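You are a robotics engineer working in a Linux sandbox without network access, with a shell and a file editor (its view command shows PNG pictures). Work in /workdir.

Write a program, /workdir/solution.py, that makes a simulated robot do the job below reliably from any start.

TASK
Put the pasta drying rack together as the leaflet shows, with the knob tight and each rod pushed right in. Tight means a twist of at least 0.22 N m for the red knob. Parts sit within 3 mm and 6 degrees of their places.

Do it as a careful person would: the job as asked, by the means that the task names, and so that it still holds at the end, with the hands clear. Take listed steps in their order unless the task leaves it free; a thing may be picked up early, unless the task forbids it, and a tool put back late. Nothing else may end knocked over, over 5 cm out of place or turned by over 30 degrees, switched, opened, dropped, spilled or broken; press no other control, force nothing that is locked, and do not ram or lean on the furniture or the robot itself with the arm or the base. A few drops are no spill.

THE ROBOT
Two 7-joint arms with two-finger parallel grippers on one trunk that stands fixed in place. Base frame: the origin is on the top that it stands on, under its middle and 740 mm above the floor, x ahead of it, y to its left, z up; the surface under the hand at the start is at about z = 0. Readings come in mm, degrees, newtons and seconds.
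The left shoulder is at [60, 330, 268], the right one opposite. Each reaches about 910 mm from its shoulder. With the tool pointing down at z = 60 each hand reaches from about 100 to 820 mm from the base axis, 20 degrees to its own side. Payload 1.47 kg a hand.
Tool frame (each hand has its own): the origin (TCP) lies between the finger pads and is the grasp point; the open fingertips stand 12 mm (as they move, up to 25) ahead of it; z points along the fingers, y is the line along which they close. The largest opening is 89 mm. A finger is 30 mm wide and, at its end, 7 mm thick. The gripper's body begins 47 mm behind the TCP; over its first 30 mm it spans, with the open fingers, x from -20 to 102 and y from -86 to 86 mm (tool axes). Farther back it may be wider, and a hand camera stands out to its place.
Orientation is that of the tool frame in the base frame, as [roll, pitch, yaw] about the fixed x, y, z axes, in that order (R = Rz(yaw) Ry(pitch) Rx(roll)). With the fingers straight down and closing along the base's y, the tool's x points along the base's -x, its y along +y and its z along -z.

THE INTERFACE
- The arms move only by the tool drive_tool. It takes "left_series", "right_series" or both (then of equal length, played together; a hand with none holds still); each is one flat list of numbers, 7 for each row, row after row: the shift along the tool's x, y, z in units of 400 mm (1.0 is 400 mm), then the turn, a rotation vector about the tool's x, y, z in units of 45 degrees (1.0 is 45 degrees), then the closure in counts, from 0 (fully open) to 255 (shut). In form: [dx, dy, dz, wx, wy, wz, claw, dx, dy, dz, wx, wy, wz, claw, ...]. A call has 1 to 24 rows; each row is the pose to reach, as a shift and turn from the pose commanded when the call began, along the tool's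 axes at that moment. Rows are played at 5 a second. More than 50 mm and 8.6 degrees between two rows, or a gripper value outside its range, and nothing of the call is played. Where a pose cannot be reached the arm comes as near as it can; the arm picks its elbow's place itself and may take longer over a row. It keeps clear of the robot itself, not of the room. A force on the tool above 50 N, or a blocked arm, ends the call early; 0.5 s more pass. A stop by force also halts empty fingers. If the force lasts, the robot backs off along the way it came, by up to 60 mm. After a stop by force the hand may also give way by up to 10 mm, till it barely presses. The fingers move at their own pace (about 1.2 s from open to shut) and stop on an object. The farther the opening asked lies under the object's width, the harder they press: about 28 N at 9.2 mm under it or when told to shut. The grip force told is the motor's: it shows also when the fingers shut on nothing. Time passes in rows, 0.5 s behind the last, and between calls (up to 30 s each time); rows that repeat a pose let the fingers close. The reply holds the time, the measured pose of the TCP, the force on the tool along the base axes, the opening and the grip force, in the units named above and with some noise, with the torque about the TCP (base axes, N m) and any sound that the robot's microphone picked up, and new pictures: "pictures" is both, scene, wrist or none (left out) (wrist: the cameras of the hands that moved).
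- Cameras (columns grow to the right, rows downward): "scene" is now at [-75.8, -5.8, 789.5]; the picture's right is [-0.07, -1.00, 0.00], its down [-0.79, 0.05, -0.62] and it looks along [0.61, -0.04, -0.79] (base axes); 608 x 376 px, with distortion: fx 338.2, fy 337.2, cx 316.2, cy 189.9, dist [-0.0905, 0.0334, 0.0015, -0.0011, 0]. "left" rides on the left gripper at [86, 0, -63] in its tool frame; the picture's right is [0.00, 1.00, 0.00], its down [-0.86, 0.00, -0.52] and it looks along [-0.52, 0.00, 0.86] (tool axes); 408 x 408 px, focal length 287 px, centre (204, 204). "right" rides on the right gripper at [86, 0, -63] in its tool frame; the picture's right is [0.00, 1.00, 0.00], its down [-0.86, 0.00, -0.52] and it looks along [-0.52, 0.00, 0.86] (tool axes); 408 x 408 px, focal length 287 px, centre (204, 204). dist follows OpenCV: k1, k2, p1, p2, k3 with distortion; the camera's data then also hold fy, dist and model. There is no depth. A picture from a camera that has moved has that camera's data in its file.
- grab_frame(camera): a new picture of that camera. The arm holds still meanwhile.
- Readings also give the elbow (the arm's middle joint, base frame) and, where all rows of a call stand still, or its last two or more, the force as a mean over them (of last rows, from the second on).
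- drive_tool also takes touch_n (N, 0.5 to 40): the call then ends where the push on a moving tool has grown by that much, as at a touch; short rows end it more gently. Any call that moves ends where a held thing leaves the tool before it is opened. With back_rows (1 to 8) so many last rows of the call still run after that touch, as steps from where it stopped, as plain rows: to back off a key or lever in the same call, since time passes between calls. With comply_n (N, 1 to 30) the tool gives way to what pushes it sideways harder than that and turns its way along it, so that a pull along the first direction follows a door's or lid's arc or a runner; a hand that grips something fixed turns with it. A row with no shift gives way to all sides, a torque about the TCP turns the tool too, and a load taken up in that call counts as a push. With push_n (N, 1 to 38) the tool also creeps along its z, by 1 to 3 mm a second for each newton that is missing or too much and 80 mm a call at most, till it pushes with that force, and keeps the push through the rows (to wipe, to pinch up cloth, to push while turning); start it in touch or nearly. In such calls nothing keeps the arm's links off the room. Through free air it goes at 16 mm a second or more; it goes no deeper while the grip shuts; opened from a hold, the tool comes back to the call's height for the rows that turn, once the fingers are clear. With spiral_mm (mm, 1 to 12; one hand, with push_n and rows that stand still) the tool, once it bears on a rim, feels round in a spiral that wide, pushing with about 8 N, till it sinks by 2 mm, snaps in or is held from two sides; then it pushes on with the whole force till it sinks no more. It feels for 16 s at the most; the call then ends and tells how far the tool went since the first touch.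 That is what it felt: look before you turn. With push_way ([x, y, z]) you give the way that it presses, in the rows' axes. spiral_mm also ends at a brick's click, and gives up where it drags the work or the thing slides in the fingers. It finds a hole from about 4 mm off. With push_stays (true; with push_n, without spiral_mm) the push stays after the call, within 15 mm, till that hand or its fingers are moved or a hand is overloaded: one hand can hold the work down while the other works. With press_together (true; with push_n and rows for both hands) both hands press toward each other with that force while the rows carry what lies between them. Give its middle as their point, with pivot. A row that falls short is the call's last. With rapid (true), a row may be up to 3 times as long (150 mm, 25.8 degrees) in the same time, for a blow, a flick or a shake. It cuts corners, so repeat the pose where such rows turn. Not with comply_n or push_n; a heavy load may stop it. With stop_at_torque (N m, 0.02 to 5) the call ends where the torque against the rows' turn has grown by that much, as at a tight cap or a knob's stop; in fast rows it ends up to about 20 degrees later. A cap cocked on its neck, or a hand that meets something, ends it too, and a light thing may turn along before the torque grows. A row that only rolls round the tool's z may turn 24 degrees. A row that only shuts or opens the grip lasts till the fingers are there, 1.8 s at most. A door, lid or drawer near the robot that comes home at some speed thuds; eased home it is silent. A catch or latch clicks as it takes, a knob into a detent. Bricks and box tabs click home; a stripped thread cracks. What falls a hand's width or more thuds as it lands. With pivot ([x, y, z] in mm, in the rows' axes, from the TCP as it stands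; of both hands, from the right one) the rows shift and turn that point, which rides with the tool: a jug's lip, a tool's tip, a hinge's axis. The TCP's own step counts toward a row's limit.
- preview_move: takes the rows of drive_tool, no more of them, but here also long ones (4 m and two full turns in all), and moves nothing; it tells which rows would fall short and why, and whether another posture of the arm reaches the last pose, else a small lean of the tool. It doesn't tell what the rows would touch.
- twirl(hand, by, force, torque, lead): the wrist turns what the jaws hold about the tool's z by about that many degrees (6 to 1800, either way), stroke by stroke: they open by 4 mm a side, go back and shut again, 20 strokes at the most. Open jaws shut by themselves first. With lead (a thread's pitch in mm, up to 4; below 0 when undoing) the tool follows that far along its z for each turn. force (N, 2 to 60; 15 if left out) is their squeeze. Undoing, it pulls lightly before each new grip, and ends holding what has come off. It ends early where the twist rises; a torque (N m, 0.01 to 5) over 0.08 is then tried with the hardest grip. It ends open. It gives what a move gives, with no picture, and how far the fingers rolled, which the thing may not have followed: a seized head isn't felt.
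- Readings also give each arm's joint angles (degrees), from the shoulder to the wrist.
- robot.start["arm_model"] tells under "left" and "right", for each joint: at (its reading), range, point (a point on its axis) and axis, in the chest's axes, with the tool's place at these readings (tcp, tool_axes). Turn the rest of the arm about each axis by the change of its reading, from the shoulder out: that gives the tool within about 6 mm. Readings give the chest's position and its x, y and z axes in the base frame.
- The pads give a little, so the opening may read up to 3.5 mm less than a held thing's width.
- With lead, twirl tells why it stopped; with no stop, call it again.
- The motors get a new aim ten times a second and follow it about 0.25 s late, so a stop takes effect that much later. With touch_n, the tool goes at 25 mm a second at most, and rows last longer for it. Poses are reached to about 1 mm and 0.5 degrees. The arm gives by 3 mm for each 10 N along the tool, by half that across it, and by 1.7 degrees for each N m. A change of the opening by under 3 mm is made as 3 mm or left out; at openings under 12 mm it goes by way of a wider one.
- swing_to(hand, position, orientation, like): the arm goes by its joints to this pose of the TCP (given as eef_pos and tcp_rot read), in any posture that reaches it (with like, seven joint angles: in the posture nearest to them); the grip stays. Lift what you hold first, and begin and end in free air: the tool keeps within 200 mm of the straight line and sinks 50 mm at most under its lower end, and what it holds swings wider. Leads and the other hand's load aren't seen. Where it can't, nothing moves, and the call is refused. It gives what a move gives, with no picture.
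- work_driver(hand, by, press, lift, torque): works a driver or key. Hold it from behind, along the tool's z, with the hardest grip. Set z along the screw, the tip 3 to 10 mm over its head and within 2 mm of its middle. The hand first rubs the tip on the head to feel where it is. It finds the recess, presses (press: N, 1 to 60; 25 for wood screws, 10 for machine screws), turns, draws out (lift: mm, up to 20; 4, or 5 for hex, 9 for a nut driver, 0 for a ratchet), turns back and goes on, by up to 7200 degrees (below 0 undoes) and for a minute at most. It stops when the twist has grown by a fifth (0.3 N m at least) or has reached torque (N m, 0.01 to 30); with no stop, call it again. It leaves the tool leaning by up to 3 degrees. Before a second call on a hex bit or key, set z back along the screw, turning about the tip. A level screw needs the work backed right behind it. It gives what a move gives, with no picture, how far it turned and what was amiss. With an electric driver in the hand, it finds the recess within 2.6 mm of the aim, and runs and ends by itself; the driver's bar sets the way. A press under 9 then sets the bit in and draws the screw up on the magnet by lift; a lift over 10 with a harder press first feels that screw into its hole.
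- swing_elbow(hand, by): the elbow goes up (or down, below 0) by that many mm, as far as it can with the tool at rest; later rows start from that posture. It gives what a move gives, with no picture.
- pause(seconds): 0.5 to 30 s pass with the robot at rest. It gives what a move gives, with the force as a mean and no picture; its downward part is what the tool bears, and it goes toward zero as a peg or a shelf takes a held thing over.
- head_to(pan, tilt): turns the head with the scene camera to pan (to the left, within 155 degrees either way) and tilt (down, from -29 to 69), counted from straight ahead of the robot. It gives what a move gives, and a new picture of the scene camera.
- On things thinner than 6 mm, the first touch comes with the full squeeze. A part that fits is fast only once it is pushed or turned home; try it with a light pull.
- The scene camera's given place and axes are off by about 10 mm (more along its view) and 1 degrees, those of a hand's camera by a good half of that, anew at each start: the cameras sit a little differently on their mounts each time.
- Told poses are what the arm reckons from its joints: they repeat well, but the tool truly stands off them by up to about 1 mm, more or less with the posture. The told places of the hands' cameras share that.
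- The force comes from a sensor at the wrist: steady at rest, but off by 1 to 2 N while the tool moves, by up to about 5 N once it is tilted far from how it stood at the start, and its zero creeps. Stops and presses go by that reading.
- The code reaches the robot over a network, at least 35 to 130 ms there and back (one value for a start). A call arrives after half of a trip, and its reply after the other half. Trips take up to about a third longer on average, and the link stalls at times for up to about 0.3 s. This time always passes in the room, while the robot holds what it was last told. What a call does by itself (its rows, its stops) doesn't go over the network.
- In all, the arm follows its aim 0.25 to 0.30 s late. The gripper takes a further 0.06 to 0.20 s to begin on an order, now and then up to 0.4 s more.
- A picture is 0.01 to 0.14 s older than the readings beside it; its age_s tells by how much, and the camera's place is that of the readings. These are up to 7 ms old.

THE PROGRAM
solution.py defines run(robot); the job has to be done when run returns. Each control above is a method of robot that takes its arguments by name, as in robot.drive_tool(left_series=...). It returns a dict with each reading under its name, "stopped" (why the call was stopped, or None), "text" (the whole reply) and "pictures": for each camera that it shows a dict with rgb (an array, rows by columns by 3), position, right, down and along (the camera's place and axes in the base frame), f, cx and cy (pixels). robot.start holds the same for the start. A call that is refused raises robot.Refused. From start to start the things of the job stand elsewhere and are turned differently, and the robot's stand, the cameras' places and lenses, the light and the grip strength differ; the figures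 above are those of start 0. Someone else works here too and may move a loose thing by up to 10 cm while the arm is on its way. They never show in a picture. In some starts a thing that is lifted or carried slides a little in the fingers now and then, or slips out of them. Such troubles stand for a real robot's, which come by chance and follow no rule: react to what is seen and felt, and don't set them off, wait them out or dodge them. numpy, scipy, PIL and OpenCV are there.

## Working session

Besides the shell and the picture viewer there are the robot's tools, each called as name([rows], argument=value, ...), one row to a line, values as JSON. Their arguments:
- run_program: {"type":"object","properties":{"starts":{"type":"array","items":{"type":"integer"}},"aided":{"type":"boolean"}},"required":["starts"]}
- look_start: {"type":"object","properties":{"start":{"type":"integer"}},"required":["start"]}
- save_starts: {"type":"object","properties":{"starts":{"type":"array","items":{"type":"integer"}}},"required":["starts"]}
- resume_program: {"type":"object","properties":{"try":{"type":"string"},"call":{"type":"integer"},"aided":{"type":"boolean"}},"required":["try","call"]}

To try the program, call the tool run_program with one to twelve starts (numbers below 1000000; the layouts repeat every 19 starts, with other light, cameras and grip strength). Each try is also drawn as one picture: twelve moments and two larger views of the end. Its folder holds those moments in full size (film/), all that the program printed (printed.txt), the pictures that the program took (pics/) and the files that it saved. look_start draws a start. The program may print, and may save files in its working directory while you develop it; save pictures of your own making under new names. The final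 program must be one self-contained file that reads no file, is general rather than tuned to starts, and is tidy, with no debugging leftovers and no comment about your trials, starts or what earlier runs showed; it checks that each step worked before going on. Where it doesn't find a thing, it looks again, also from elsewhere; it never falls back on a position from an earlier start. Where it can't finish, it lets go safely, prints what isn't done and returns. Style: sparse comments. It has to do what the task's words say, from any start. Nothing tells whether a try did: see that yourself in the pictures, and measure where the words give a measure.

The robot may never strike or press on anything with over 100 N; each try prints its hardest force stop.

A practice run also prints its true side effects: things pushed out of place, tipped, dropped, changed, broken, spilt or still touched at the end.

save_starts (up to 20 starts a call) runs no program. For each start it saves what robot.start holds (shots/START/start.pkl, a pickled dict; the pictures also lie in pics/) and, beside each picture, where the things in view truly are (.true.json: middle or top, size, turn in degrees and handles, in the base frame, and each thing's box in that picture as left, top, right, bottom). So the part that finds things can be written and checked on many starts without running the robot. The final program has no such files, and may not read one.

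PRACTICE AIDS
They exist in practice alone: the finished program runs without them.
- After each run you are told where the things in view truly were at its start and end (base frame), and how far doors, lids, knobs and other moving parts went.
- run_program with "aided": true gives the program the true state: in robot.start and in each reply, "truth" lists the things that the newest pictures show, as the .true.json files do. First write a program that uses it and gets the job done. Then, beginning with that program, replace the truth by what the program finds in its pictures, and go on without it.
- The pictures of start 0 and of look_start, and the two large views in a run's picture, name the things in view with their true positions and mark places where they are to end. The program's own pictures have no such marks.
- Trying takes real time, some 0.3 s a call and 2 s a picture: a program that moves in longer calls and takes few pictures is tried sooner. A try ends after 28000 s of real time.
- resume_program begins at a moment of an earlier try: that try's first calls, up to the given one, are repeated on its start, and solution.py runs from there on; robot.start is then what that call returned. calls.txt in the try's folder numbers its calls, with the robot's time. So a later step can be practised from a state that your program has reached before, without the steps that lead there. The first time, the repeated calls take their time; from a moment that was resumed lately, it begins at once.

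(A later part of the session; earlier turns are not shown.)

```bash
cd /workdir; ls; wc -l src/*.py; ps aux | grep python | head
```

```text
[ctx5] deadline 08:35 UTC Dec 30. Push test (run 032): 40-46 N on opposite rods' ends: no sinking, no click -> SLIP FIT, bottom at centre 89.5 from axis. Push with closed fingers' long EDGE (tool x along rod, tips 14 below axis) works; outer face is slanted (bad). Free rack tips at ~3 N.
bak
dev
pics
runs
shots
solution.py
src
start0
    89 src/a_geom.py
   282 src/b_shapes.py
   363 src/c_vision.py
    85 src/d_chain.py
   354 src/e_arm.py
    98 src/f_parts.py
    71 src/g_grasp.py
   166 src/h_survey.py
   258 src/i_handle.py
   303 src/j_build.py
    10 src/z_run.py
  2079 total
agent     1570  0.0  0.0   4320  2684 ?        S    02:35   0:00 grep python
```

```bash
cd /workdir; cat /tmp/d2.txt; cat src/a_geom.py src/d_chain.py src/e_arm.py
```

```text
11 left 0 calls 412 swing 9140 cpu 101 site [474.34 133.87] 45
"""Assembles the pasta drying rack: feet, post, hubs, collar, washer, knob, then eight rods."""
from collections import Counter, namedtuple
from contextlib import suppress

import cv2
import numpy as np
from scipy.sparse import csr_matrix
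from scipy.spatial import cKDTree
from scipy.spatial.transform import Rotation

EX, EY, EZ = np.eye(3)
HANDS = ('left', 'right')


class Failed(Exception):
    """A step could not be done."""


# ---------------------------------------------------------------- poses (4 x 4, mm and degrees)

def unit(v):
    return np.asarray(v, float) / np.linalg.norm(v)


def shift(x=0.0, y=0.0, z=0.0):
    T = np.eye(4)
    T[:3, 3] = x, y, z
    return T


def turn(axis, angle):
    T = np.eye(4)
    T[:3, :3] = cv2.Rodrigues(np.radians(angle) * np.asarray(axis, float))[0]
    return T


def pose(R, p):
    T = np.eye(4)
    T[:3, :3], T[:3, 3] = R, p
    return T


def inv(T):
    return pose(T[:3, :3].T, -T[:3, :3].T @ T[:3, 3])


def apply(T, points):
    return np.asarray(points, float) @ T[:3, :3].T + T[:3, 3]


def rotvec(R):
    return Rotation.from_matrix(R[:3, :3]).as_rotvec(degrees=True)


def nudge(T, d):
    """T shifted by d[:3] and turned about its own origin by d[3:], in the outer axes."""
    return pose(turn(d[3:], 1)[:3, :3] @ T[:3, :3], T[:3, 3] + d[:3])


def gap(A, B):
    """The nudge that takes B to A."""
    return np.r_[A[:3, 3] - B[:3, 3], rotvec(A[:3, :3] @ B[:3, :3].T)]


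def apart(A, B):
    d = gap(A, B)
    return np.linalg.norm(d[:3]), np.linalg.norm(d[3:])


def between(A, B, s):
    return nudge(A, s * gap(B, A))


def heading(v):
    return np.degrees(np.arctan2(v[1], v[0]))


def lean(T):
    return np.degrees(np.arccos(np.clip(T[2, 2], -1, 1)))


def wrap(angle, period=360):
    return (angle + period / 2) % period - period / 2


def upright(x, y, z, yaw=0.0):
    return shift(x, y, z) @ turn(EZ, yaw)


# ---------------------------------------------------------------- arm kinematics

def capsules(rows, spacing):
    """Balls (link, x, y, z, radius) strung along capsules."""
    balls = []
    for link, a, b, r in rows:
        n = int(np.ceil(np.linalg.norm(np.subtract(b, a)) / spacing)) + 1
        balls += [(link, *p, r) for p in np.linspace(a, b, n)]
    return np.array(balls)


# The right arm's links with all joints at zero, from the shoulder; the left arm mirrors them.
LINK_BALLS = capsules([
    (1, (0, 72, 0), (0, 72, 100), 52), (1, (0, 40, 120), (0, 0, 135), 52), (1, (0, 0, 165), (0, 0, 200), 52),
    (2, (15, 0, 230), (52, 0, 293), 52), (3, (52, -70, 293), (-10, -70, 350), 48),
    (3, (-20, -35, 375), (-25, 0, 400), 48), (3, (-25, 0, 435), (-25, 0, 510), 46),
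    (4, (-25, -30, 550), (-25, -50, 635), 38), (5, (-25, 0, 635), (-101, 0, 635), 44),
    (5, (-101, 0, 665), (-101, 0, 725), 42)], 35)


class Chain:
    """One arm's kinematics, for many postures at a time."""

    def __init__(self, start, hand):
        model = start['arm_model'][hand]
        undo, axes, points = np.eye(4), [], []
        for axis, point, at in zip(model['axis'], model['point'], model['at']):
            axes.append(undo[:3, :3] @ unit(axis))
            points.append(apply(undo, point))
            undo = shift(*points[-1]) @ turn(axes[-1], -at) @ shift(*-points[-1]) @ undo
        self.axes, self.points = np.array(axes), np.array(points) - points[0]
        self.tool = shift(*-points[0]) @ undo @ pose(np.array(model['tool_axes']).T, model['tcp'])
        self.shoulder = np.array(start['chest position']) + points[0]
        self.low, self.high = np.array(model['range']).T
        self.side = 1 if hand == 'left' else -1
        self.balls = LINK_BALLS * [1, 1, -self.side, 1, 1]
        self.cross = np.array([np.cross(np.eye(3), a) for a in self.axes])

    def links(self, q):
        a = np.radians(np.atleast_2d(q))[:, :, None, None]
        steps = np.tile(np.eye(4), (len(a), 7, 1, 1))
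        R = np.eye(3) + np.sin(a) * self.cross + (1 - np.cos(a)) * (self.cross @ self.cross)
        steps[:, :, :3, :3] = R
        steps[:, :, :3, 3] = self.points - np.einsum('nkij,kj->nki', R, self.points)
        steps[:, 0, :3, 3] += self.shoulder
        for k in range(1, 7):
            steps[:, k] = steps[:, k - 1] @ steps[:, k]
        return steps

    def tcp(self, q):
        return self.links(q)[:, 6] @ self.tool

    def solve(self, goals, seeds, rounds=30, rolling=False):
        """Postures near the seeds that reach the goals, and which of them do; rolling lets joints pass their stops."""
        q = np.array(np.atleast_2d(seeds), float)
        goals = np.broadcast_to(goals, (len(q), 4, 4))
        for _ in range(rounds):
            L = self.links(q)
            T = L[:, 6] @ self.tool
            spin = Rotation.from_matrix(goals[:, :3, :3] @ T[:, :3, :3].transpose(0, 2, 1)).as_rotvec()
            miss = np.c_[(goals[:, :3, 3] - T[:, :3, 3]) / 300, spin]
            size = np.linalg.norm(miss, axis=1)
            if size.max() < 2e-4:
                break
            axes = np.einsum('nkij,kj->nki', L[:, :, :3, :3], self.axes)
            points = np.einsum('nkij,kj->nki', L[:, :, :3, :3], self.points) + L[:, :, :3, 3]
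            J = np.concatenate([np.cross(axes, T[:, None, :3, 3] - points) / 300, axes], 2)
            H = J.transpose(0, 2, 1) @ J + (1e-4 + 0.05 * size ** 2)[:, None, None] * np.eye(6)
            step = (J @ np.linalg.solve(H, miss[:, :, None]))[:, :, 0]
            q += np.degrees(step)
            if rolling:
                q[:, ::2] = wrap(q[:, ::2])
            else:
                q = np.clip(q, self.low, self.high)
        return q, size < 1e-3

    def slack(self, q):
        return np.minimum(q - self.low, self.high - q).min(1)

    def strain(self, q):
        """Grows near the joints' stops, with a straight elbow or wrist, and with a twisted arm."""
        straight = (np.maximum(55 - q[:, 3], 0) / 20) ** 2 + (np.maximum(25 - np.abs(q[:, 5]), 0) / 15) ** 2
        return 8 / self.slack(q) + straight + (q[:, 2] / 110) ** 2 + (q[:, 4] / 130) ** 2 + (np.maximum(np.abs(q[:, 1]) - 55, 0) / 25) ** 2


# ---------------------------------------------------------------- the arms

OPEN = 88.8
HAND_CAMERA = shift(86.2, 0, -63.5) @ turn(EY, -31.2) @ turn(EZ, 90)
HAND_LENS = {'f': 287.0, 'cx': 204, 'cy': 204, 'rgb': np.empty((408, 408, 0))}


def gripper_balls(width, closing_to=None):
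    """Balls (x, y, z, radius) in the tool frame. The fingertips advance as they close."""
    tip, balls = finger_tip(width if closing_to is None else closing_to), []
    for k in (1, -1):
        balls += [(x, k * (width / 2 + 3.5), tip - z, 4.5) for x in (-11, -4, 4, 11) for z in (4.5, 12)]
        balls += [(x, k * (width / 2 + 7), tip - z, 8) for x in (-7.5, 7.5) for z in (21, 33)]
        balls += [(0, k * (width / 2 + 14), tip - 52, 17)]
    balls += [(0, k * (width / 2 + 20), -68, 22) for k in (1, -1)] + [(0, y, -69, 22) for y in (-18, 0, 18)]
    return np.array(balls + [(0, -14, -108, 42), (0, 14, -108, 42), (0, 0, -145, 42), (86, 0, -74, 24), (64, 0, -104, 18)])


class Arm:
    def __init__(self, cell, hand):
        self.cell, self.hand = cell, hand
        self.chain = Chain(cell.state, hand)
        self.claw, self.trail = 0, []

    def read(self, name):
        return np.array(self.cell.state[f'{self.hand}_{name}'], float)

    @property
    def T(self):
        return pose(Rotation.from_euler('xyz', self.read('tcp_rot'), degrees=True).as_matrix(), self.read('eef_pos'))

    @property
    def q(self):
        return self.read('joint angles')

    @property
    def width(self):
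        return float(self.read('width'))

    @property
    def force(self):
        return self.read('contact_force')

    @property
    def other(self):
        return self.cell.arms[HANDS[self.hand == 'left']]

    @property
    def load(self):
        return next((b for b in self.cell.bodies if b.hand == self.hand), None)

    # -------- room to move

    def balls(self, q, tool=None):
        """Centres (posture, ball, xyz) and radii of the arm and of the balls that its tool carries."""
        L = self.chain.links(q)
        links = L[:, self.chain.balls[:, 0].astype(int)]
        arm = np.einsum('nkij,kj->nki', links[..., :3, :3], self.chain.balls[:, 1:4]) + links[..., :3, 3]
        tool = gripper_balls(self.width) if tool is None else tool
        T = L[:, 6] @ self.chain.tool
        hand = tool[:, :3] @ T[:, :3, :3].transpose(0, 2, 1) + T[:, None, :3, 3]
        return np.concatenate([arm, hand], 1), np.r_[self.chain.balls[:, 4], tool[:, 3]]

    def laden(self):
        """The balls of the gripper and of what it holds."""
        tool = gripper_balls(self.width)
        if self.load is None:
            return tool
        points = apply(self.load.T, self.load.shape.skin)
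        points = points[np.unique(np.round(points / 9), axis=0, return_index=True)[1]]
        return np.r_[tool, np.c_[points, np.full(len(points), 2.0)]]

    def room(self, tool=None, skip=(), other=None, floor=0.0):
        """A function that gives each posture's least distance from the things, the table and the other arm.

        The other arm counts in the postures `other`; by default, as it stands."""
        tools, tool = self.cell.tools, self.laden() if tool is None else tool
        things = [b for b in self.cell.bodies if b.hand != self.hand and b not in skip and not (b.hand and other is not None)]
        tree = cKDTree(np.concatenate([apply(b.at(tools), b.shape.skin) for b in things] + [FIXTURES]))
        far = np.array([[0, 0, 1e4, 0]])
        for q in [self.other.q] if other is None else other:
            centres, radii = self.other.balls(q, None if self.other.load in skip else self.other.laden())
            far = np.r_[far, np.c_[centres[0], radii]]

        def clearance(q):
            centres, radii = self.balls(q, tool)
            radii[:len(self.chain.balls)] += 10
            free = np.minimum(tree.query(centres, distance_upper_bound=120)[0], centres[..., 2] - floor) - radii
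            square = (centres ** 2).sum(2)[..., None] - 2 * centres @ far[:, :3].T + (far[:, :3] ** 2).sum(1)
            robot = (np.sqrt(np.maximum(square, 0)) - far[:, 3]).min(2) - radii
            return np.minimum(np.minimum(free, robot - 12).min(1), 50)
        return clearance

    def seeds(self, T):
        chain = self.chain
        aim = -chain.side * heading(T[:3, 3] - 200 * T[:3, 2] - chain.shoulder)
        shapes = [(0, 15, 0), (70, -25, -60), (120, -45, -95), (-25, 35, 30), (25, 30, -35)]
        return np.array([self.q] + [(aim + a, b, c, 105, 0, 70, 0) for a, b, c in shapes])

    def postures(self, routes, costs, clearance, margin=8.0, travel=1.0):
        """For routes (lists of tool poses) the postures that follow them: (cost, route number, postures), best first."""
        routes = np.array(routes)
        q = np.concatenate([self.seeds(route[0]) for route in routes])
        number = np.repeat(np.arange(len(routes)), len(q) // len(routes))
        q = self.chain.solve(routes[number, 0], q, 14, True)[0]
        track, free = np.zeros((len(q), 0, 7)), np.full(len(q), 50.0)
        for k in range(routes.shape[1]):
            q, good = self.chain.solve(routes[number, k], q, 14)
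            good &= self.chain.slack(q) > 7
            if good.any():
                free[good] = np.minimum(free[good], clearance(q[good]))
            good &= free > margin
            track = np.concatenate([track, q[:, None]], 1)[good]
            q, number, free = q[good], number[good], free[good]
            if not good.any():
                return []
        strain = self.chain.strain(track.reshape(-1, 7)).reshape(len(q), -1).max(1)
        costs = costs + self.cell.rng.uniform(0, self.cell.dither, len(routes))
        cost = costs[number] + strain + 6 / (free - margin + 3)
        wrist = routes[number, 0] @ [0, 0, -200, 1]
        cost += np.maximum(80 - self.chain.side * wrist[:, 1], 0) / 60
        cost += travel * np.linalg.norm((track[:, 0] - self.q) * JOINT_WEIGHT, axis=1) / 150
        return [(cost[k], number[k], track[k]) for k in np.argsort(cost)]

    def path(self, goal, clearance, effort):
        """Postures that lead to the goal by straight swings of the joints, or None. Grows a tree from each end."""
        ends = np.array([self.q, goal])
        end_room = clearance(ends)

        def advance(a, b):
            centres = self.balls(np.linspace(a, b, 5))[0]
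            q = np.linspace(a, b, int(np.linalg.norm(np.diff(centres, axis=0), axis=2).sum(0).max() / 10) + 3)
            away = np.linalg.norm((q[:, None] - ends) * JOINT_WEIGHT, axis=2)
            need = np.minimum((end_room - 1.5 + 0.5 * away).min(1), 22)
            for k in range(0, len(q), 16):
                blocked = clearance(q[k:k + 16]) < need[k:k + 16]
                if blocked.any():
                    return q[max(k + blocked.argmax() - 3, 0)]
            return b

        rng, hints = np.random.default_rng(effort), [goal]
        for back, up in ((0, 80), (0, 160), (100, 40), (80, 240)):
            for q, T in zip(ends, self.chain.tcp(ends)):
                raised, good = self.chain.solve(shift(*(back * unit((self.chain.shoulder - T[:3, 3]) * [1, 1, 0]) + up * EZ)) @ T, q)
                hints += list(raised[good])
        hints += self.trail[:-9:-1]
        trees = [[[ends[0]]], [[ends[1]]]]
        for n in range(effort):
            tips = np.array([way[-1] for tree in trees for way in tree])
            target = hints[n // 2] if n < 2 * len(hints) else tips[rng.integers(len(tips))] + rng.normal(size=7) * rng.uniform(5, 40)
            target = np.clip(target, self.chain.low + 5, self.chain.high - 5)
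            for tree in trees[::(-1) ** n]:
                way = min(tree, key=lambda w: np.linalg.norm((w[-1] - target) * JOINT_WEIGHT))
                target = advance(way[-1], target)
                tree.append(way + [target])
            if np.array_equal(trees[0][-1][-1], trees[1][-1][-1]):
                way, short = trees[0][-1] + trees[1][-1][::-1], []
                while len(way) > 1:
                    way = way[next(k for k in range(len(way) - 1, 0, -1) if k == 1 or np.array_equal(advance(way[0], way[k]), way[k])):]
                    short.append(way[0])
                return short
        return None

    # -------- moving

    def check_hold(self):
        part = self.load
        if part and abs(self.width - part.held_width + 1.5) > 4:
            part.T, part.hand = part.at(self.cell.tools), None
            raise self.cell.lose(part)

    def act(self, name, **arguments):
        """Makes a move. Returns why it stopped short, if it did."""
        stopped = self.cell.call(name, **arguments)['stopped']
        self.check_hold()
        return stopped

    def swing(self, goal):
        """One straight swing of the joints, halved where the tool would stray too far for a single call."""
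        places = self.chain.tcp(np.linspace(self.q, goal, 9))[:, :3, 3]
        stray = np.linalg.norm(places - np.linspace(places[0], places[-1], 9), axis=1).max()
        if stray > 130 or places[:, 2].min() < min(places[0, 2], places[-1, 2]) - 30:
            self.swing((self.q + goal) / 2)
            return self.swing(goal)
        self.trail.append(self.q)
        T = self.chain.tcp(goal)[0]
        angles = Rotation.from_matrix(T[:3, :3]).as_euler('xyz', degrees=True)
        stopped = self.act('swing_to', hand=self.hand, position=T[:3, 3].tolist(), orientation=angles.tolist(), like=goal.tolist())
        if stopped:
            raise Failed(f'the {self.hand} arm was stopped: {stopped}')

    def back_off(self):
        """Draws the tool straight out of a narrow place, by the way that leaves it most room."""
        clearance, T = self.room(floor=TRAY_Z), self.T
        now = clearance(self.q[None])[0]
        if now > 22:
            return
        ways = [unit(EZ * up - T[:3, 2] * back) * length for length in (40, 80, 120) for up, back in ((1, 0), (1, 1), (0, 1))]
        q, good = self.chain.solve(np.array([shift(*(s * way)) @ T for way in ways for s in np.linspace(0.1, 1, 10)]), np.tile(self.q, (90, 1)))
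        free = np.where(good, clearance(q), -99).reshape(len(ways), -1)
        worth = np.minimum(free[:, -1], 26) + 4 * np.minimum(free.min(1) - now + 1, 0) - np.linalg.norm(ways, axis=1) / 100
        if worth.max() > now:
            self.drive(shift(*ways[worth.argmax()]) @ T, 15)

    def follow(self, options):
        """Swings to the start of the best option that there is a way to. Returns that option."""
        if options:
            self.back_off()
        for option, effort in [(option, 70) for option in options[:4]] + [(option, 700) for option in options[:9:4]]:
            way = self.path(option[2][0], self.room(floor=TRAY_Z), effort)
            if way is not None:
                try:
                    for q in way:
                        self.swing(q)
                    return option
                except self.cell.robot.Refused:
                    continue
        raise Failed(f'the {self.hand} arm finds no way')

    def go(self, poses, costs, margin=20.0, other=None):
        """Swings to the best of these tool poses."""
        return self.follow(self.postures([[T] for T in poses], costs, self.room(other=other), margin))

    def park(self):
        places = [self.chain.shoulder + (x, self.chain.side * y, z) for x, y, z in ((340, 90, 130), (380, 0, 200), (300, 170, 100))]
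        if min(np.linalg.norm(self.T[:3, 3] - p) for p in places) > 20:
            poses = [from_above(*p, yaw) for p in places for yaw in range(0, 360, 45)]
            self.go(poses, np.arange(len(poses)) // 8)

    def make_room(self, options, tool=None):
        """Parks the other arm if it stands near the best option's postures."""
        if options and self.room(tool, self.cell.bodies, floor=-100)(options[0][2]).min() < 30:
            self.other.park()

    def row(self, goal):
        d = gap(inv(self.T) @ goal, np.eye(4))
        return np.r_[d[:3] / 400, d[3:] / 45]

    def series(self, rows):
        return {f'{self.hand}_series': [float(v) for row in rows for v in (*row, self.claw)]}

    def play(self, rows, **options):
        return self.act('drive_tool', **self.series(rows), **options)

    def drive(self, goal, step=25.0, turn_step=7.0, **options):
        """Moves the tool straight to the goal."""
        for _ in range(12):
            distance, angle = apart(goal, self.T)
            n = int(max(distance / step, angle / turn_step)) + 1
            stopped = self.play(np.linspace(0, self.row(goal), n + 1)[1:25], **options)
            if stopped or n <= 24:
                return stopped
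        return 'it does not get there'

    def slide(self, way, step=25.0, **options):
        return self.drive(shift(*way) @ self.T, step, **options)

    def settle(self, goal, back, point=(0, 0, 0), within=0.3):
        """Brings a point of the tool exactly to its place at the goal.

        The arm ignores steps under a millimetre, so each try comes in afresh from the side `back`."""
        if apart(goal, self.T)[0] > 15 or apart(goal, self.T)[1] > 4:
            self.drive(goal, 12, 4)
        for _ in range(5):
            miss = apply(goal, point) - apply(self.T, point)
            if np.linalg.norm(np.cross(miss, back)) < within and abs(miss @ back) < 1 and apart(goal, self.T)[1] < 0.6:
                break
            self.play([self.row(shift(*3 * back) @ goal), self.row(goal)])

    def open_to(self, width):
        self.claw = int(round(np.clip(255 * (1 - width / OPEN), 0, 255)))
        self.play(np.zeros((2, 6)))

    def let_go(self, way=None):
        """Opens the fingers a little and draws them away, by default straight back."""
        part = self.load
        if part:
            part.T, part.hand = part.at(self.cell.tools), None
        self.open_to(self.width + 14)
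        self.slide(-50 * self.T[:3, 2] if way is None else way, 10, touch_n=8)


JOINT_WEIGHT = np.array([1.0, 1.3, 0.8, 1.0, 0.6, 0.6, 0.35])
# In plan: the head's mast, and a fence before the wall and the sideboard at the table's right end.
FENCE = [(x, y) for x in (-60, 0, 60) for y in (-50, 50)] + [
    p for ends in (((-300, -430), (-30, -430)), ((-30, -430), (-30, -690)), ((-30, -690), (420, -690))) for p in np.linspace(*ends, 14)]
FIXTURES = np.array([(x, y, z) for x, y in FENCE for z in range(0, 900, 30)], float)


class Cell:
    """The robot, its last readings and what is known of the things. Dither varies the arms' choices on a retry."""

    def __init__(self, robot):
        self.robot, self.state, self.bodies = robot, dict(robot.start), []
        self.arms = {hand: Arm(self, hand) for hand in HANDS}
        self.mounts = {hand: HAND_CAMERA for hand in HANDS}
        self.rng, self.dither = np.random.default_rng(0), 0.0

    def call(self, name, **arguments):
        reply = getattr(self.robot, name)(**arguments)
        self.state.update(reply)
        return reply

    @property
    def tools(self):
        return {hand: arm.T for hand, arm in self.arms.items()}

    def lose(self, part):
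        """Notes that the part has to be looked for, and gives the exception that says so."""
        self.bodies.remove(part)
        return Failed(f'the {part.name} is not where it should be')

    def slide_both(self, ways, step, **options):
        """Shifts both tools at once (arm: way)."""
        n = min(int(max(np.linalg.norm(way) for way in ways.values()) / step) + 1, 24)
        for arm, way in ways.items():
            options.update(arm.series(np.linspace(0, arm.row(shift(*way) @ arm.T), n + 1)[1:]))
        return self.call('drive_tool', **options)['stopped']

    def screens(self, hand, tools, links=True):
        """What of the robot may hide things from this hand's camera: fingers, and balls for the rest."""
        balls = []
        for arm in self.arms.values():
            if arm.hand != hand:
                gripper = gripper_balls(arm.width)
                centres, radii = arm.balls(arm.q, gripper[:0])
                balls += list(np.c_[centres[0], radii]) * links
                balls += [ball for ball in np.c_[apply(tools[arm.hand], gripper[:, :3]), gripper[:, 3]] if ball[3] > 17.5]
        return [(finger_shape(arm.width), tools[arm.hand]) for arm in self.arms.values()], balls

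    def view(self, picture, hand=None):
        if hand:
            camera = self.tools[hand] @ self.mounts[hand]
        else:
            axes = Rotation.from_matrix(np.column_stack([picture[k] for k in ('right', 'down', 'along')]))
            camera = pose(axes.as_matrix(), picture['position'])
        return View(picture, camera, hand, self.tools, *self.screens(hand, self.tools))

    def look(self, camera):
        picture = self.call('grab_frame', camera=camera)['pictures'][camera]
        return self.view(picture, camera if camera in HANDS else None)


def gaze(target, distance, azimuth, tilt, roll=0.0):
    """The tool pose whose camera looks at the target, heading along azimuth and tilted up from straight down."""
    camera = shift(*target) @ turn(EZ, azimuth) @ turn(EY, 180 - tilt) @ turn(EZ, 90 + roll) @ shift(z=-distance)
    return camera @ inv(HAND_CAMERA)


def from_above(x, y, z, yaw):
    """The tool pointing down, its camera looking towards the heading yaw."""
    return upright(x, y, z, yaw) @ turn(EY, 180)
```

```bash
cd /workdir; cat src/f_parts.py src/g_grasp.py src/h_survey.py
```

```text
# ---------------------------------------------------------------- finding the parts

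class Part(Body):
    """A part of the rack. Its rests are the ways it may lie: (pose on the floor, period of yaw, doubt in its lean).

    It looks the same when turned by one of its twins, or turned over by one of its flips.
    Its aim is the base and seat that it is meant for, and how far out of that seat it can stick."""

    def __init__(self, name, shape, colour, rests, twins, grasps, flips=()):
        super().__init__(name, shape)
        self.colour, self.rests, self.twins, self.grasps = colour, rests, twins, grasps
        self.flips = [np.eye(4), *flips]
        self.play = self.origin = self.held_width = self.aim = None


def resting(shape, R=np.eye(4), period=360, lean_doubt=1.0, lift=0.0):
    skin = apply(R, shape.skin)
    return shift(*-apply(R, shape.middle)[:2], lift - skin[:, 2].min()) @ R, period, lean_doubt


def spins(n):
    return [turn(EZ, 360 * k / n) for k in range(n)]


def make_parts():
    side, parts = turn(EY, 90), []
    for name in ('notched foot', 'arched foot'):
        s = foot_shape(name == 'notched foot')
        rests = [resting(s, period=180), resting(s, period=180, lean_doubt=4, lift=4)]
        parts.append(Part(name, s, 'pale', rests, spins(2), foot_grasps()))
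    s = post_shape()
    rests = [resting(s, side, lift=9), resting(s, side, lean_doubt=3)]
    parts.append(Part('post', s, 'pale', rests, spins(4), post_grasps()))
    for name, first_bore in FIRST_BORE.items():
        s = hub_shape(first_bore)
        rests = [resting(s, period=90, lean_doubt=10), resting(s, side, lean_doubt=8), resting(s, turn(EY, 180), 90, 10)]
        parts.append(Part(name, s, name[:4], rests, spins(4), hub_grasps()))
    s = collar_shape()
    rests = [resting(s, period=90, lean_doubt=3), resting(s, turn(EY, 30), lean_doubt=10),
             resting(s, turn(EY, 30) @ turn(EZ, 45), lean_doubt=10), resting(s, side, 180, 20)]
    parts.append(Part('collar', s, 'red', rests, spins(4), collar_grasps(), [shift(z=COLLAR_H) @ turn(EX, 180)]))
    s = washer_shape()
    rests = [resting(s, period=1, lift=8), resting(s, period=1, lean_doubt=8)]
    parts.append(Part('washer', s, 'pale', rests, spins(12), washer_grasps()))
    s = knob_shape()
    rests = [resting(s, period=1, lean_doubt=2), resting(s, turn(EY, 70), lean_doubt=12), resting(s, turn(EY, 180), 1, 15)]
    parts.append(Part('knob', s, 'red', rests, spins(12), knob_grasps()))
    s = rod_shape()
    rests = [resting(s, side, 180, lift=12), resting(s, side, 180, 3)]
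    parts += [Part(f'rod {k + 1}', s, 'pale', rests, spins(12), rod_grasps(), [turn(EX, 180)]) for k in range(8)]
    return parts


def colour_of(views, body, scenery):
    tints = [tint for tint in (view.tint(body, scenery) for view in views) if tint is not None]
    if not tints:
        return None
    red, yellow, light = np.median(tints, 0)
    return 'red' if red - yellow > 0.2 else 'dark' if light < -0.34 and red - yellow > -0.1 else 'pale'


def best_views(views, body, scenery, n):
    """The views that show most of the body, and largest."""
    middle = apply(body.T, body.shape.middle)
    worth = [view.edges(body, scenery)[2].sum() / np.linalg.norm(view.camera[:3, 3] - middle) for view in views]
    return [views[k] for k in np.argsort(worth)[::-1][:n] if worth[k] > 0.3 * max(worth)]


def overlaps(body, others):
    points = apply(body.T, body.shape.middle + 0.6 * (body.shape.skin[::7] - body.shape.middle))
    for other in others:
        if other is not body and not other.hand:
            local = apply(inv(other.T), points)
            inside = sum((local @ faces[:, :3].T - faces[:, 3]).max(1) < 0 for faces in other.shape.solids)
            if (inside > 0).mean() > 0.3:
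                return True
    return False


def search(part, views, ground, scenery, slack=(0.7, 0.12), keep=8, sure=0.74, least=0.6):
    """Looks for the part all over the ground. Sets its pose and returns the support, or 0 if it isn't there."""
    old, best, others = part.T, (least, None), [b for b in scenery if b is not part]
    for rest, period, lean_doubt in part.rests:
        for _, part.T in ground.scan(part.shape, rest, period, keep):
            near = best_views(views, part, others, 3)
            if overlaps(part, others) or colour_of(near, part, others) != part.colour:
                continue
            slide = 2 + lean_doubt / 4
            doubt = (slide, slide, slide, lean_doubt, lean_doubt, 3 + lean_doubt)
            score = locate(near, part, doubt, others, [slack] * len(near), int(200 * lean_doubt))
            if score > best[0] and not overlaps(part, others):
                best = score, part.T
            if best[0] > sure:
                break
        if best[0] > sure:
            break
    part.T = old if best[1] is None else best[1]
    return 0 if best[1] is None else best[0]
# ---------------------------------------------------------------- grasps

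Grasp = namedtuple('Grasp', 'T width opening cost')


def grip(point, yaw, pitch, beyond, width, opening, cost=0.0):
    """A grasp with the fingertips beyond a point of the part. The camera's side heads along yaw and is raised by pitch."""
    T = shift(*point) @ turn(EZ, yaw) @ turn(EY, -pitch) @ turn(EX, 180) @ shift(z=beyond - finger_tip(width))
    return Grasp(T, width, opening, cost)


def pinch(point, yaw, pitch, below, width, opening, cost=0.0):
    """A grip from above that ends `below` the point. Pitched, it reaches there with the fingers' lower corners."""
    cos, sin = np.cos(np.radians(pitch)), abs(np.sin(np.radians(pitch)))
    tips = apply(turn(EZ, yaw), (np.sign(pitch) * cos * (15 - 2.5 / max(sin, 1 / 6)), 0, 15 * sin - below))
    return grip(point + tips, yaw, pitch, 0, width, opening, cost + abs(pitch) / 12)


def sideways(point, pitches, width, opening):
    """Grasps for a round part that has tipped over."""
    return [grip(point, yaw, k * pitch, 8, width, opening, 4 + pitch / 12) for yaw in range(0, 360, 30) for pitch in pitches for k in (1, -1)]


def foot_grasps():
    """Beside the notch, with the camera over the hole."""
    return [pinch((44 * k, 0, 12), 90 + 90 * k, pitch, 8, 44, 62) for k in (1, -1) for pitch in (0, 15, -15, 30, -30)]


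def post_grasps():
    """Across two flats of the shaft, slanted so that the post can be stood up."""
    grasps = []
    for yaw in range(0, 360, 90):
        for slant, cost in ((45, 0), (55, 0.3), (65, 1), (80, 3), (100, 5), (120, 6)):
            for k in (1, -1):
                T = shift(z=POST_SHOULDER + 32) @ turn(EZ, yaw) @ turn(EY, -k * slant) @ turn(EX, 180) @ shift(z=-14)
                grasps.append(Grasp(T, 15.2, 36, cost + (k < 0)))
    return grasps


def hub_grasps():
    grasps = [pinch((0, 0, 32), yaw, pitch, 5, 34, 56, pitch != 0) for yaw in range(0, 360, 15) for pitch in (0, 25, -25, 40, -40)]
    grasps += [pinch((0, 0, 13), yaw, pitch, 9, 72, OPEN, 4) for yaw in range(0, 360, 30) for pitch in (0, 25, -25, 45, -45)]
    return grasps + sideways((0, 0, 13), (70, 115), 72, OPEN)


def collar_grasps():
    grasps = [pinch((0, 0, 8), yaw, pitch, 5, 34, 56) for yaw in range(0, 360, 15) for pitch in (0, 15, -15, 30, -30, 45)]
    return grasps + sideways((0, 0, 16), (70,), 34, 56)


def washer_grasps():
    return [pinch((0, 0, 0), yaw, pitch, 3, 34, 52) for yaw in range(0, 360, 30) for pitch in (0, 15, -15, 30, -30)]


def knob_grasps():
    grasps = [pinch((0, 0, 20), yaw, pitch, 9, 34, 56, 2 * (pitch != 0)) for yaw in range(0, 360, 30) for pitch in (0, 25, -25, 45, -45)]
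    return grasps + sideways((0, 0, 21), (70, 115), 34, 56)


def rod_grasps():
    """For a rod that lies with its x down: on the half that stays outside, short of the rail; or shallow, off the table."""
    grasps = [pinch((16 - pitch / 3, 0, 0), 0, pitch, 9, 10, 26) for pitch in (0, -20, 20)]
    grasps += [pinch((x, 0, 0), 0, 0, 3.4, 10, 22, 8) for x in (16, 30, 0)]
    return [g._replace(T=turn(EY, -90) @ g.T) for g in grasps]


# The other hand's holds on the rack, in the post's frame: on the pale hub's rim, or over knob, washer and boss.
SIDE_HOLDS = [grip((0, 0, POST_SHOULDER + 13), yaw, pitch, 14, 72, OPEN, cost)
              for yaw in range(0, 360, 20) for pitch, cost in ((85, 0), (70, 0.3), (-85, 0), (-70, 0.3))]
TOP_HOLDS = [grip((0, 0, 258), yaw, pitch, beyond, 34, 56, abs(pitch) / 60)
             for yaw in range(0, 360, 30) for pitch, beyond in ((0, 15), (25, 9.5), (-25, 9.5), (-45, 6))]
# ---------------------------------------------------------------- the survey

def around(azimuth):
    return [azimuth + d for d in (0, 20, -20, 45, -45)]


class Survey(Cell):
    """Finds the things on the table and calibrates the hands' cameras on them."""

    def __init__(self, robot):
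        super().__init__(robot)
        self.parts = {part.name: part for part in make_parts()}
        self.rods = [part for part in self.parts.values() if part.name.startswith('rod')]
        self.leaflet, self.trays = Body('leaflet', leaflet_shape()), []

    @property
    def area(self):
        """Corners of the table's stretch in front of the leaflet."""
        return apply(self.leaflet.T, [(x, y, 0) for x in (-40, 480) for y in (-640, 640)])

    @property
    def ahead(self):
        return heading(self.leaflet.T[:3, 0])

    def add(self, body):
        if body not in self.bodies:
            self.bodies.append(body)

    def look_at(self, arm, target, distance, azimuths, tilts):
        """A picture of the target from the first azimuth and tilt, or as near to them as the arm gets."""
        ways = [(a, t) for a in azimuths for t in tilts]
        costs = [abs(wrap(a - azimuths[0])) / 40 + abs(t - tilts[0]) / 15 for a, t in ways]
        options = arm.postures([[gaze(target, distance, a, t)] for a, t in ways], costs, arm.room(other=[]), 20)
        try:
            arm.make_room(options)
            arm.follow(options)
        except Failed:
            return []
        return [self.look(arm.hand)]

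    def find_leaflet(self):
        for pan, tilt in ((0, 57), (0, 66), (-25, 57), (25, 57)):
            view = self.view(self.call('head_to', pan=pan, tilt=tilt)['pictures']['scene'])
            found = []
            for _, self.leaflet.T in Ground([view], [(-100, -500), (800, 500)], 8).scan(self.leaflet.shape, np.eye(4), 360, 4):
                found.append((locate([view], self.leaflet, (12, 12, 1, 0.1, 0.1, 2), [], [(8, 1)], 600), self.leaflet.T))
            score, self.leaflet.T = max(found, key=lambda f: f[0])
            note('leaflet', round(score, 2), self.leaflet.T[:3, 3])  #DEV
            if score > 0.6:
                return self.add(self.leaflet)
        raise Failed('the leaflet was not found')

    def overview(self, arm, across, from_behind):
        target = apply(self.leaflet.T, (250 if from_behind else 200, across, 0))
        tilts = (8, 20, -5, -20) if from_behind else (15, 30, 45)
        return self.look_at(arm, target, 400, around(self.ahead + 180 * from_behind), tilts)

    def calibrate(self, views):
        """Takes pictures of the notched foot from several sides and corrects the cameras' mounts by them."""
        foot, close = self.parts['notched foot'], []
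        for view in views[::-1]:
            if search(foot, [view], Ground([view], self.area, 3, [self.leaflet]), [self.leaflet], (6, 0.5), 3):
                break
        else:
            return None
        self.add(foot)
        for arm in self.arms.values():
            for distance, azimuth, tilts in ((300, 0, (30, 45)), (220, 90, (45, 30, 55)), (270, 180, (30, 15, 45, 0))):
                close += self.look_at(arm, foot.T[:3, 3], distance, around(self.ahead - arm.chain.side * azimuth), tilts)
        rough, starts = foot.T, []
        for view in close:
            foot.T = rough
            locate([view], foot, (7, 7, 5, 0.5, 0.5, 1), self.bodies, tries=2000)
            starts.append(rough @ inv(foot.T) @ view.camera)
        foot.T, mounts = rough, dict(self.mounts)
        flat = {foot: upright(*rough[:2, 3], 0, heading(rough[:3, 0]))}
        fit(close, {foot: (8, 8, 0.7, 0.1, 0.1, 3)}, self.bodies, [(0.4, 0.08)] * len(close), (3, 2, 2, 2), flat, mounts, starts)
        good = [view.hand for view in close if support([view], foot, self.bodies).share > 0.45]
        note('calibration', [round(support([view], foot, self.bodies).share, 2) for view in close])  #DEV
        if len(good) < len(close) or min(good.count(hand) for hand in HANDS) < 2:
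            return None
        self.mounts = mounts
        for view in views:
            view.camera = view.tools[view.hand] @ mounts[view.hand]
        return close

    def find_trays(self, views):
        found = []
        for _, T in Ground(views, self.area, 6, [self.leaflet]).scan(tray_shape(), np.eye(4), 180, 5):
            tray = Body('tray', tray_shape(), T)
            found.append((locate(views, tray, (5, 5, 0.5, 0.1, 0.1, 1.5), [self.leaflet], tries=400), tray))
        self.trays = [tray for score, tray in sorted(found, key=lambda f: -f[0])[:2] if score > 0.65]
        self.bodies += self.trays

    def find_row(self, views):
        """Finds the rods' rails, then a rod in each of their slots."""
        row = Body('row', row_shape())
        row.T = Ground(views, self.area, 4, [self.leaflet]).scan(row.shape, np.eye(4), 180, 1)[0][1]
        if locate(views, row, (4, 4, 0.5, 0.1, 0.1, 1), [], tries=400) < 0.4:
            return
        slots = []
        for y in np.r_[ROD_ROW[0] - 38, ROD_ROW, ROD_ROW[-1] + 38]:
            rod = Body('rod', self.rods[0].shape, row.T @ shift(0, y, 27) @ turn(EY, 90))
            near = best_views(views, rod, self.bodies, 3)
            slots.append((locate(near, rod, (3, 3, 0.5, 0.3, 0.3, 0.7), self.bodies, tries=300), rod.T))
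        first = int(np.argmax([sum(score for score, _ in slots[k:k + 8]) for k in range(3)]))
        note('slots', [round(score, 2) for score, _ in slots])  #DEV
        self.add(Body('rails', props_shape((-42, 42), 4.5, 145, 29), row.T @ shift(y=38 * (first - 1))))
        for rod, (score, T) in zip(self.rods, slots[first:]):
            if score > 0.45:
                rod.T = T
                self.add(rod)

    def find_parts(self, views):
        grounds = {cell: Ground(views, self.area, cell, [self.leaflet], self.trays) for cell in (2, 3)}
        for part in self.parts.values():
            if part not in self.bodies and part not in self.rods:
                score = search(part, views, grounds[3 if part.shape.radius > 100 else 2], self.bodies)
                note(part.name, round(score, 2))  #DEV
                if score:
                    self.add(part)

    def add_props(self):
        """The cradle and the pedestal stay behind on the tray when their parts are taken."""
        post, washer = self.parts['post'], self.parts['washer']
        if post in self.bodies and post.T[2, 3] > 31:
            self.add(Body('cradle', props_shape((50, 133), 6, 21, 38), upright(*post.T[:2, 3], 0, heading(post.T[:3, 2]))))
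        if washer in self.bodies and washer.T[2, 3] > 15:
            self.add(Body('pedestal', props_shape((0,), 6, 6, 18), upright(*washer.T[:2, 3], 0)))

    def survey(self):
        self.bodies = []
        self.find_leaflet()
        views = [view for across in (300, 0) for arm in self.arms.values() for view in self.overview(arm, arm.chain.side * across, False)]
        for _ in range(3):
            close = self.calibrate(views)
            if close:
                break
            views += [view for arm in self.arms.values() for view in self.overview(arm, 0, False)]
        else:
            raise Failed('the cameras could not be calibrated on the notched foot')
        views += close + [view for arm in self.arms.values() for view in self.overview(arm, arm.chain.side * 300, True)]
        self.find_trays(views)
        self.find_row(views)
        self.find_parts(views)
        doubts = {body: (2, 2, 1.5, 1, 1, 1.5) for body in self.bodies if body in self.parts.values() and body not in self.rods}
        doubts.update({tray: (2, 2, 0.5, 0.05, 0.05, 0.5) for tray in self.trays})
        fit(views, doubts, self.bodies, [(0.4, 0.08)] * len(views), (2, 2), mounts=self.mounts)
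        locate(best_views(views, self.leaflet, [], 4), self.leaflet, (8, 8, 0.5, 0.1, 0.1, 1), [], tries=600)
        self.add_props()

    def find_again(self, part):
        """Looks for a part round its last known place, then all over the table."""
        spots = [] if part.T is None else [apply(part.T, part.shape.middle) * [1, 1, 0]]
        spots += [apply(self.leaflet.T, (x, y, 0)) for x in (300, 100) for y in (-150, 150, -420, 420)]
        loose, views = [body for body in self.bodies if body.seat is None], []
        for spot in spots:
            arm = min(self.arms.values(), key=lambda a: np.linalg.norm(a.chain.shoulder - spot) + 500 * (a.load is not None))
            outward = heading(spot - arm.chain.shoulder)
            views += self.look_at(arm, spot, 330, around(outward), (20, 35, 50))
            views += self.look_at(arm, spot, 330, around(outward + 180), (15, 0, -15, -30))
            score = search(part, views, Ground(views, [spot - 260, spot + 260], 2, loose, self.trays), self.bodies)
            note(f'find {part.name} at', spot, f'{score:.2f}', *([part.T[:3, 3], part.T[:3, 2]] if score else []))  #DEV
            if score:
                return self.add(part)
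        raise Failed(f'the {part.name} was not found')
```

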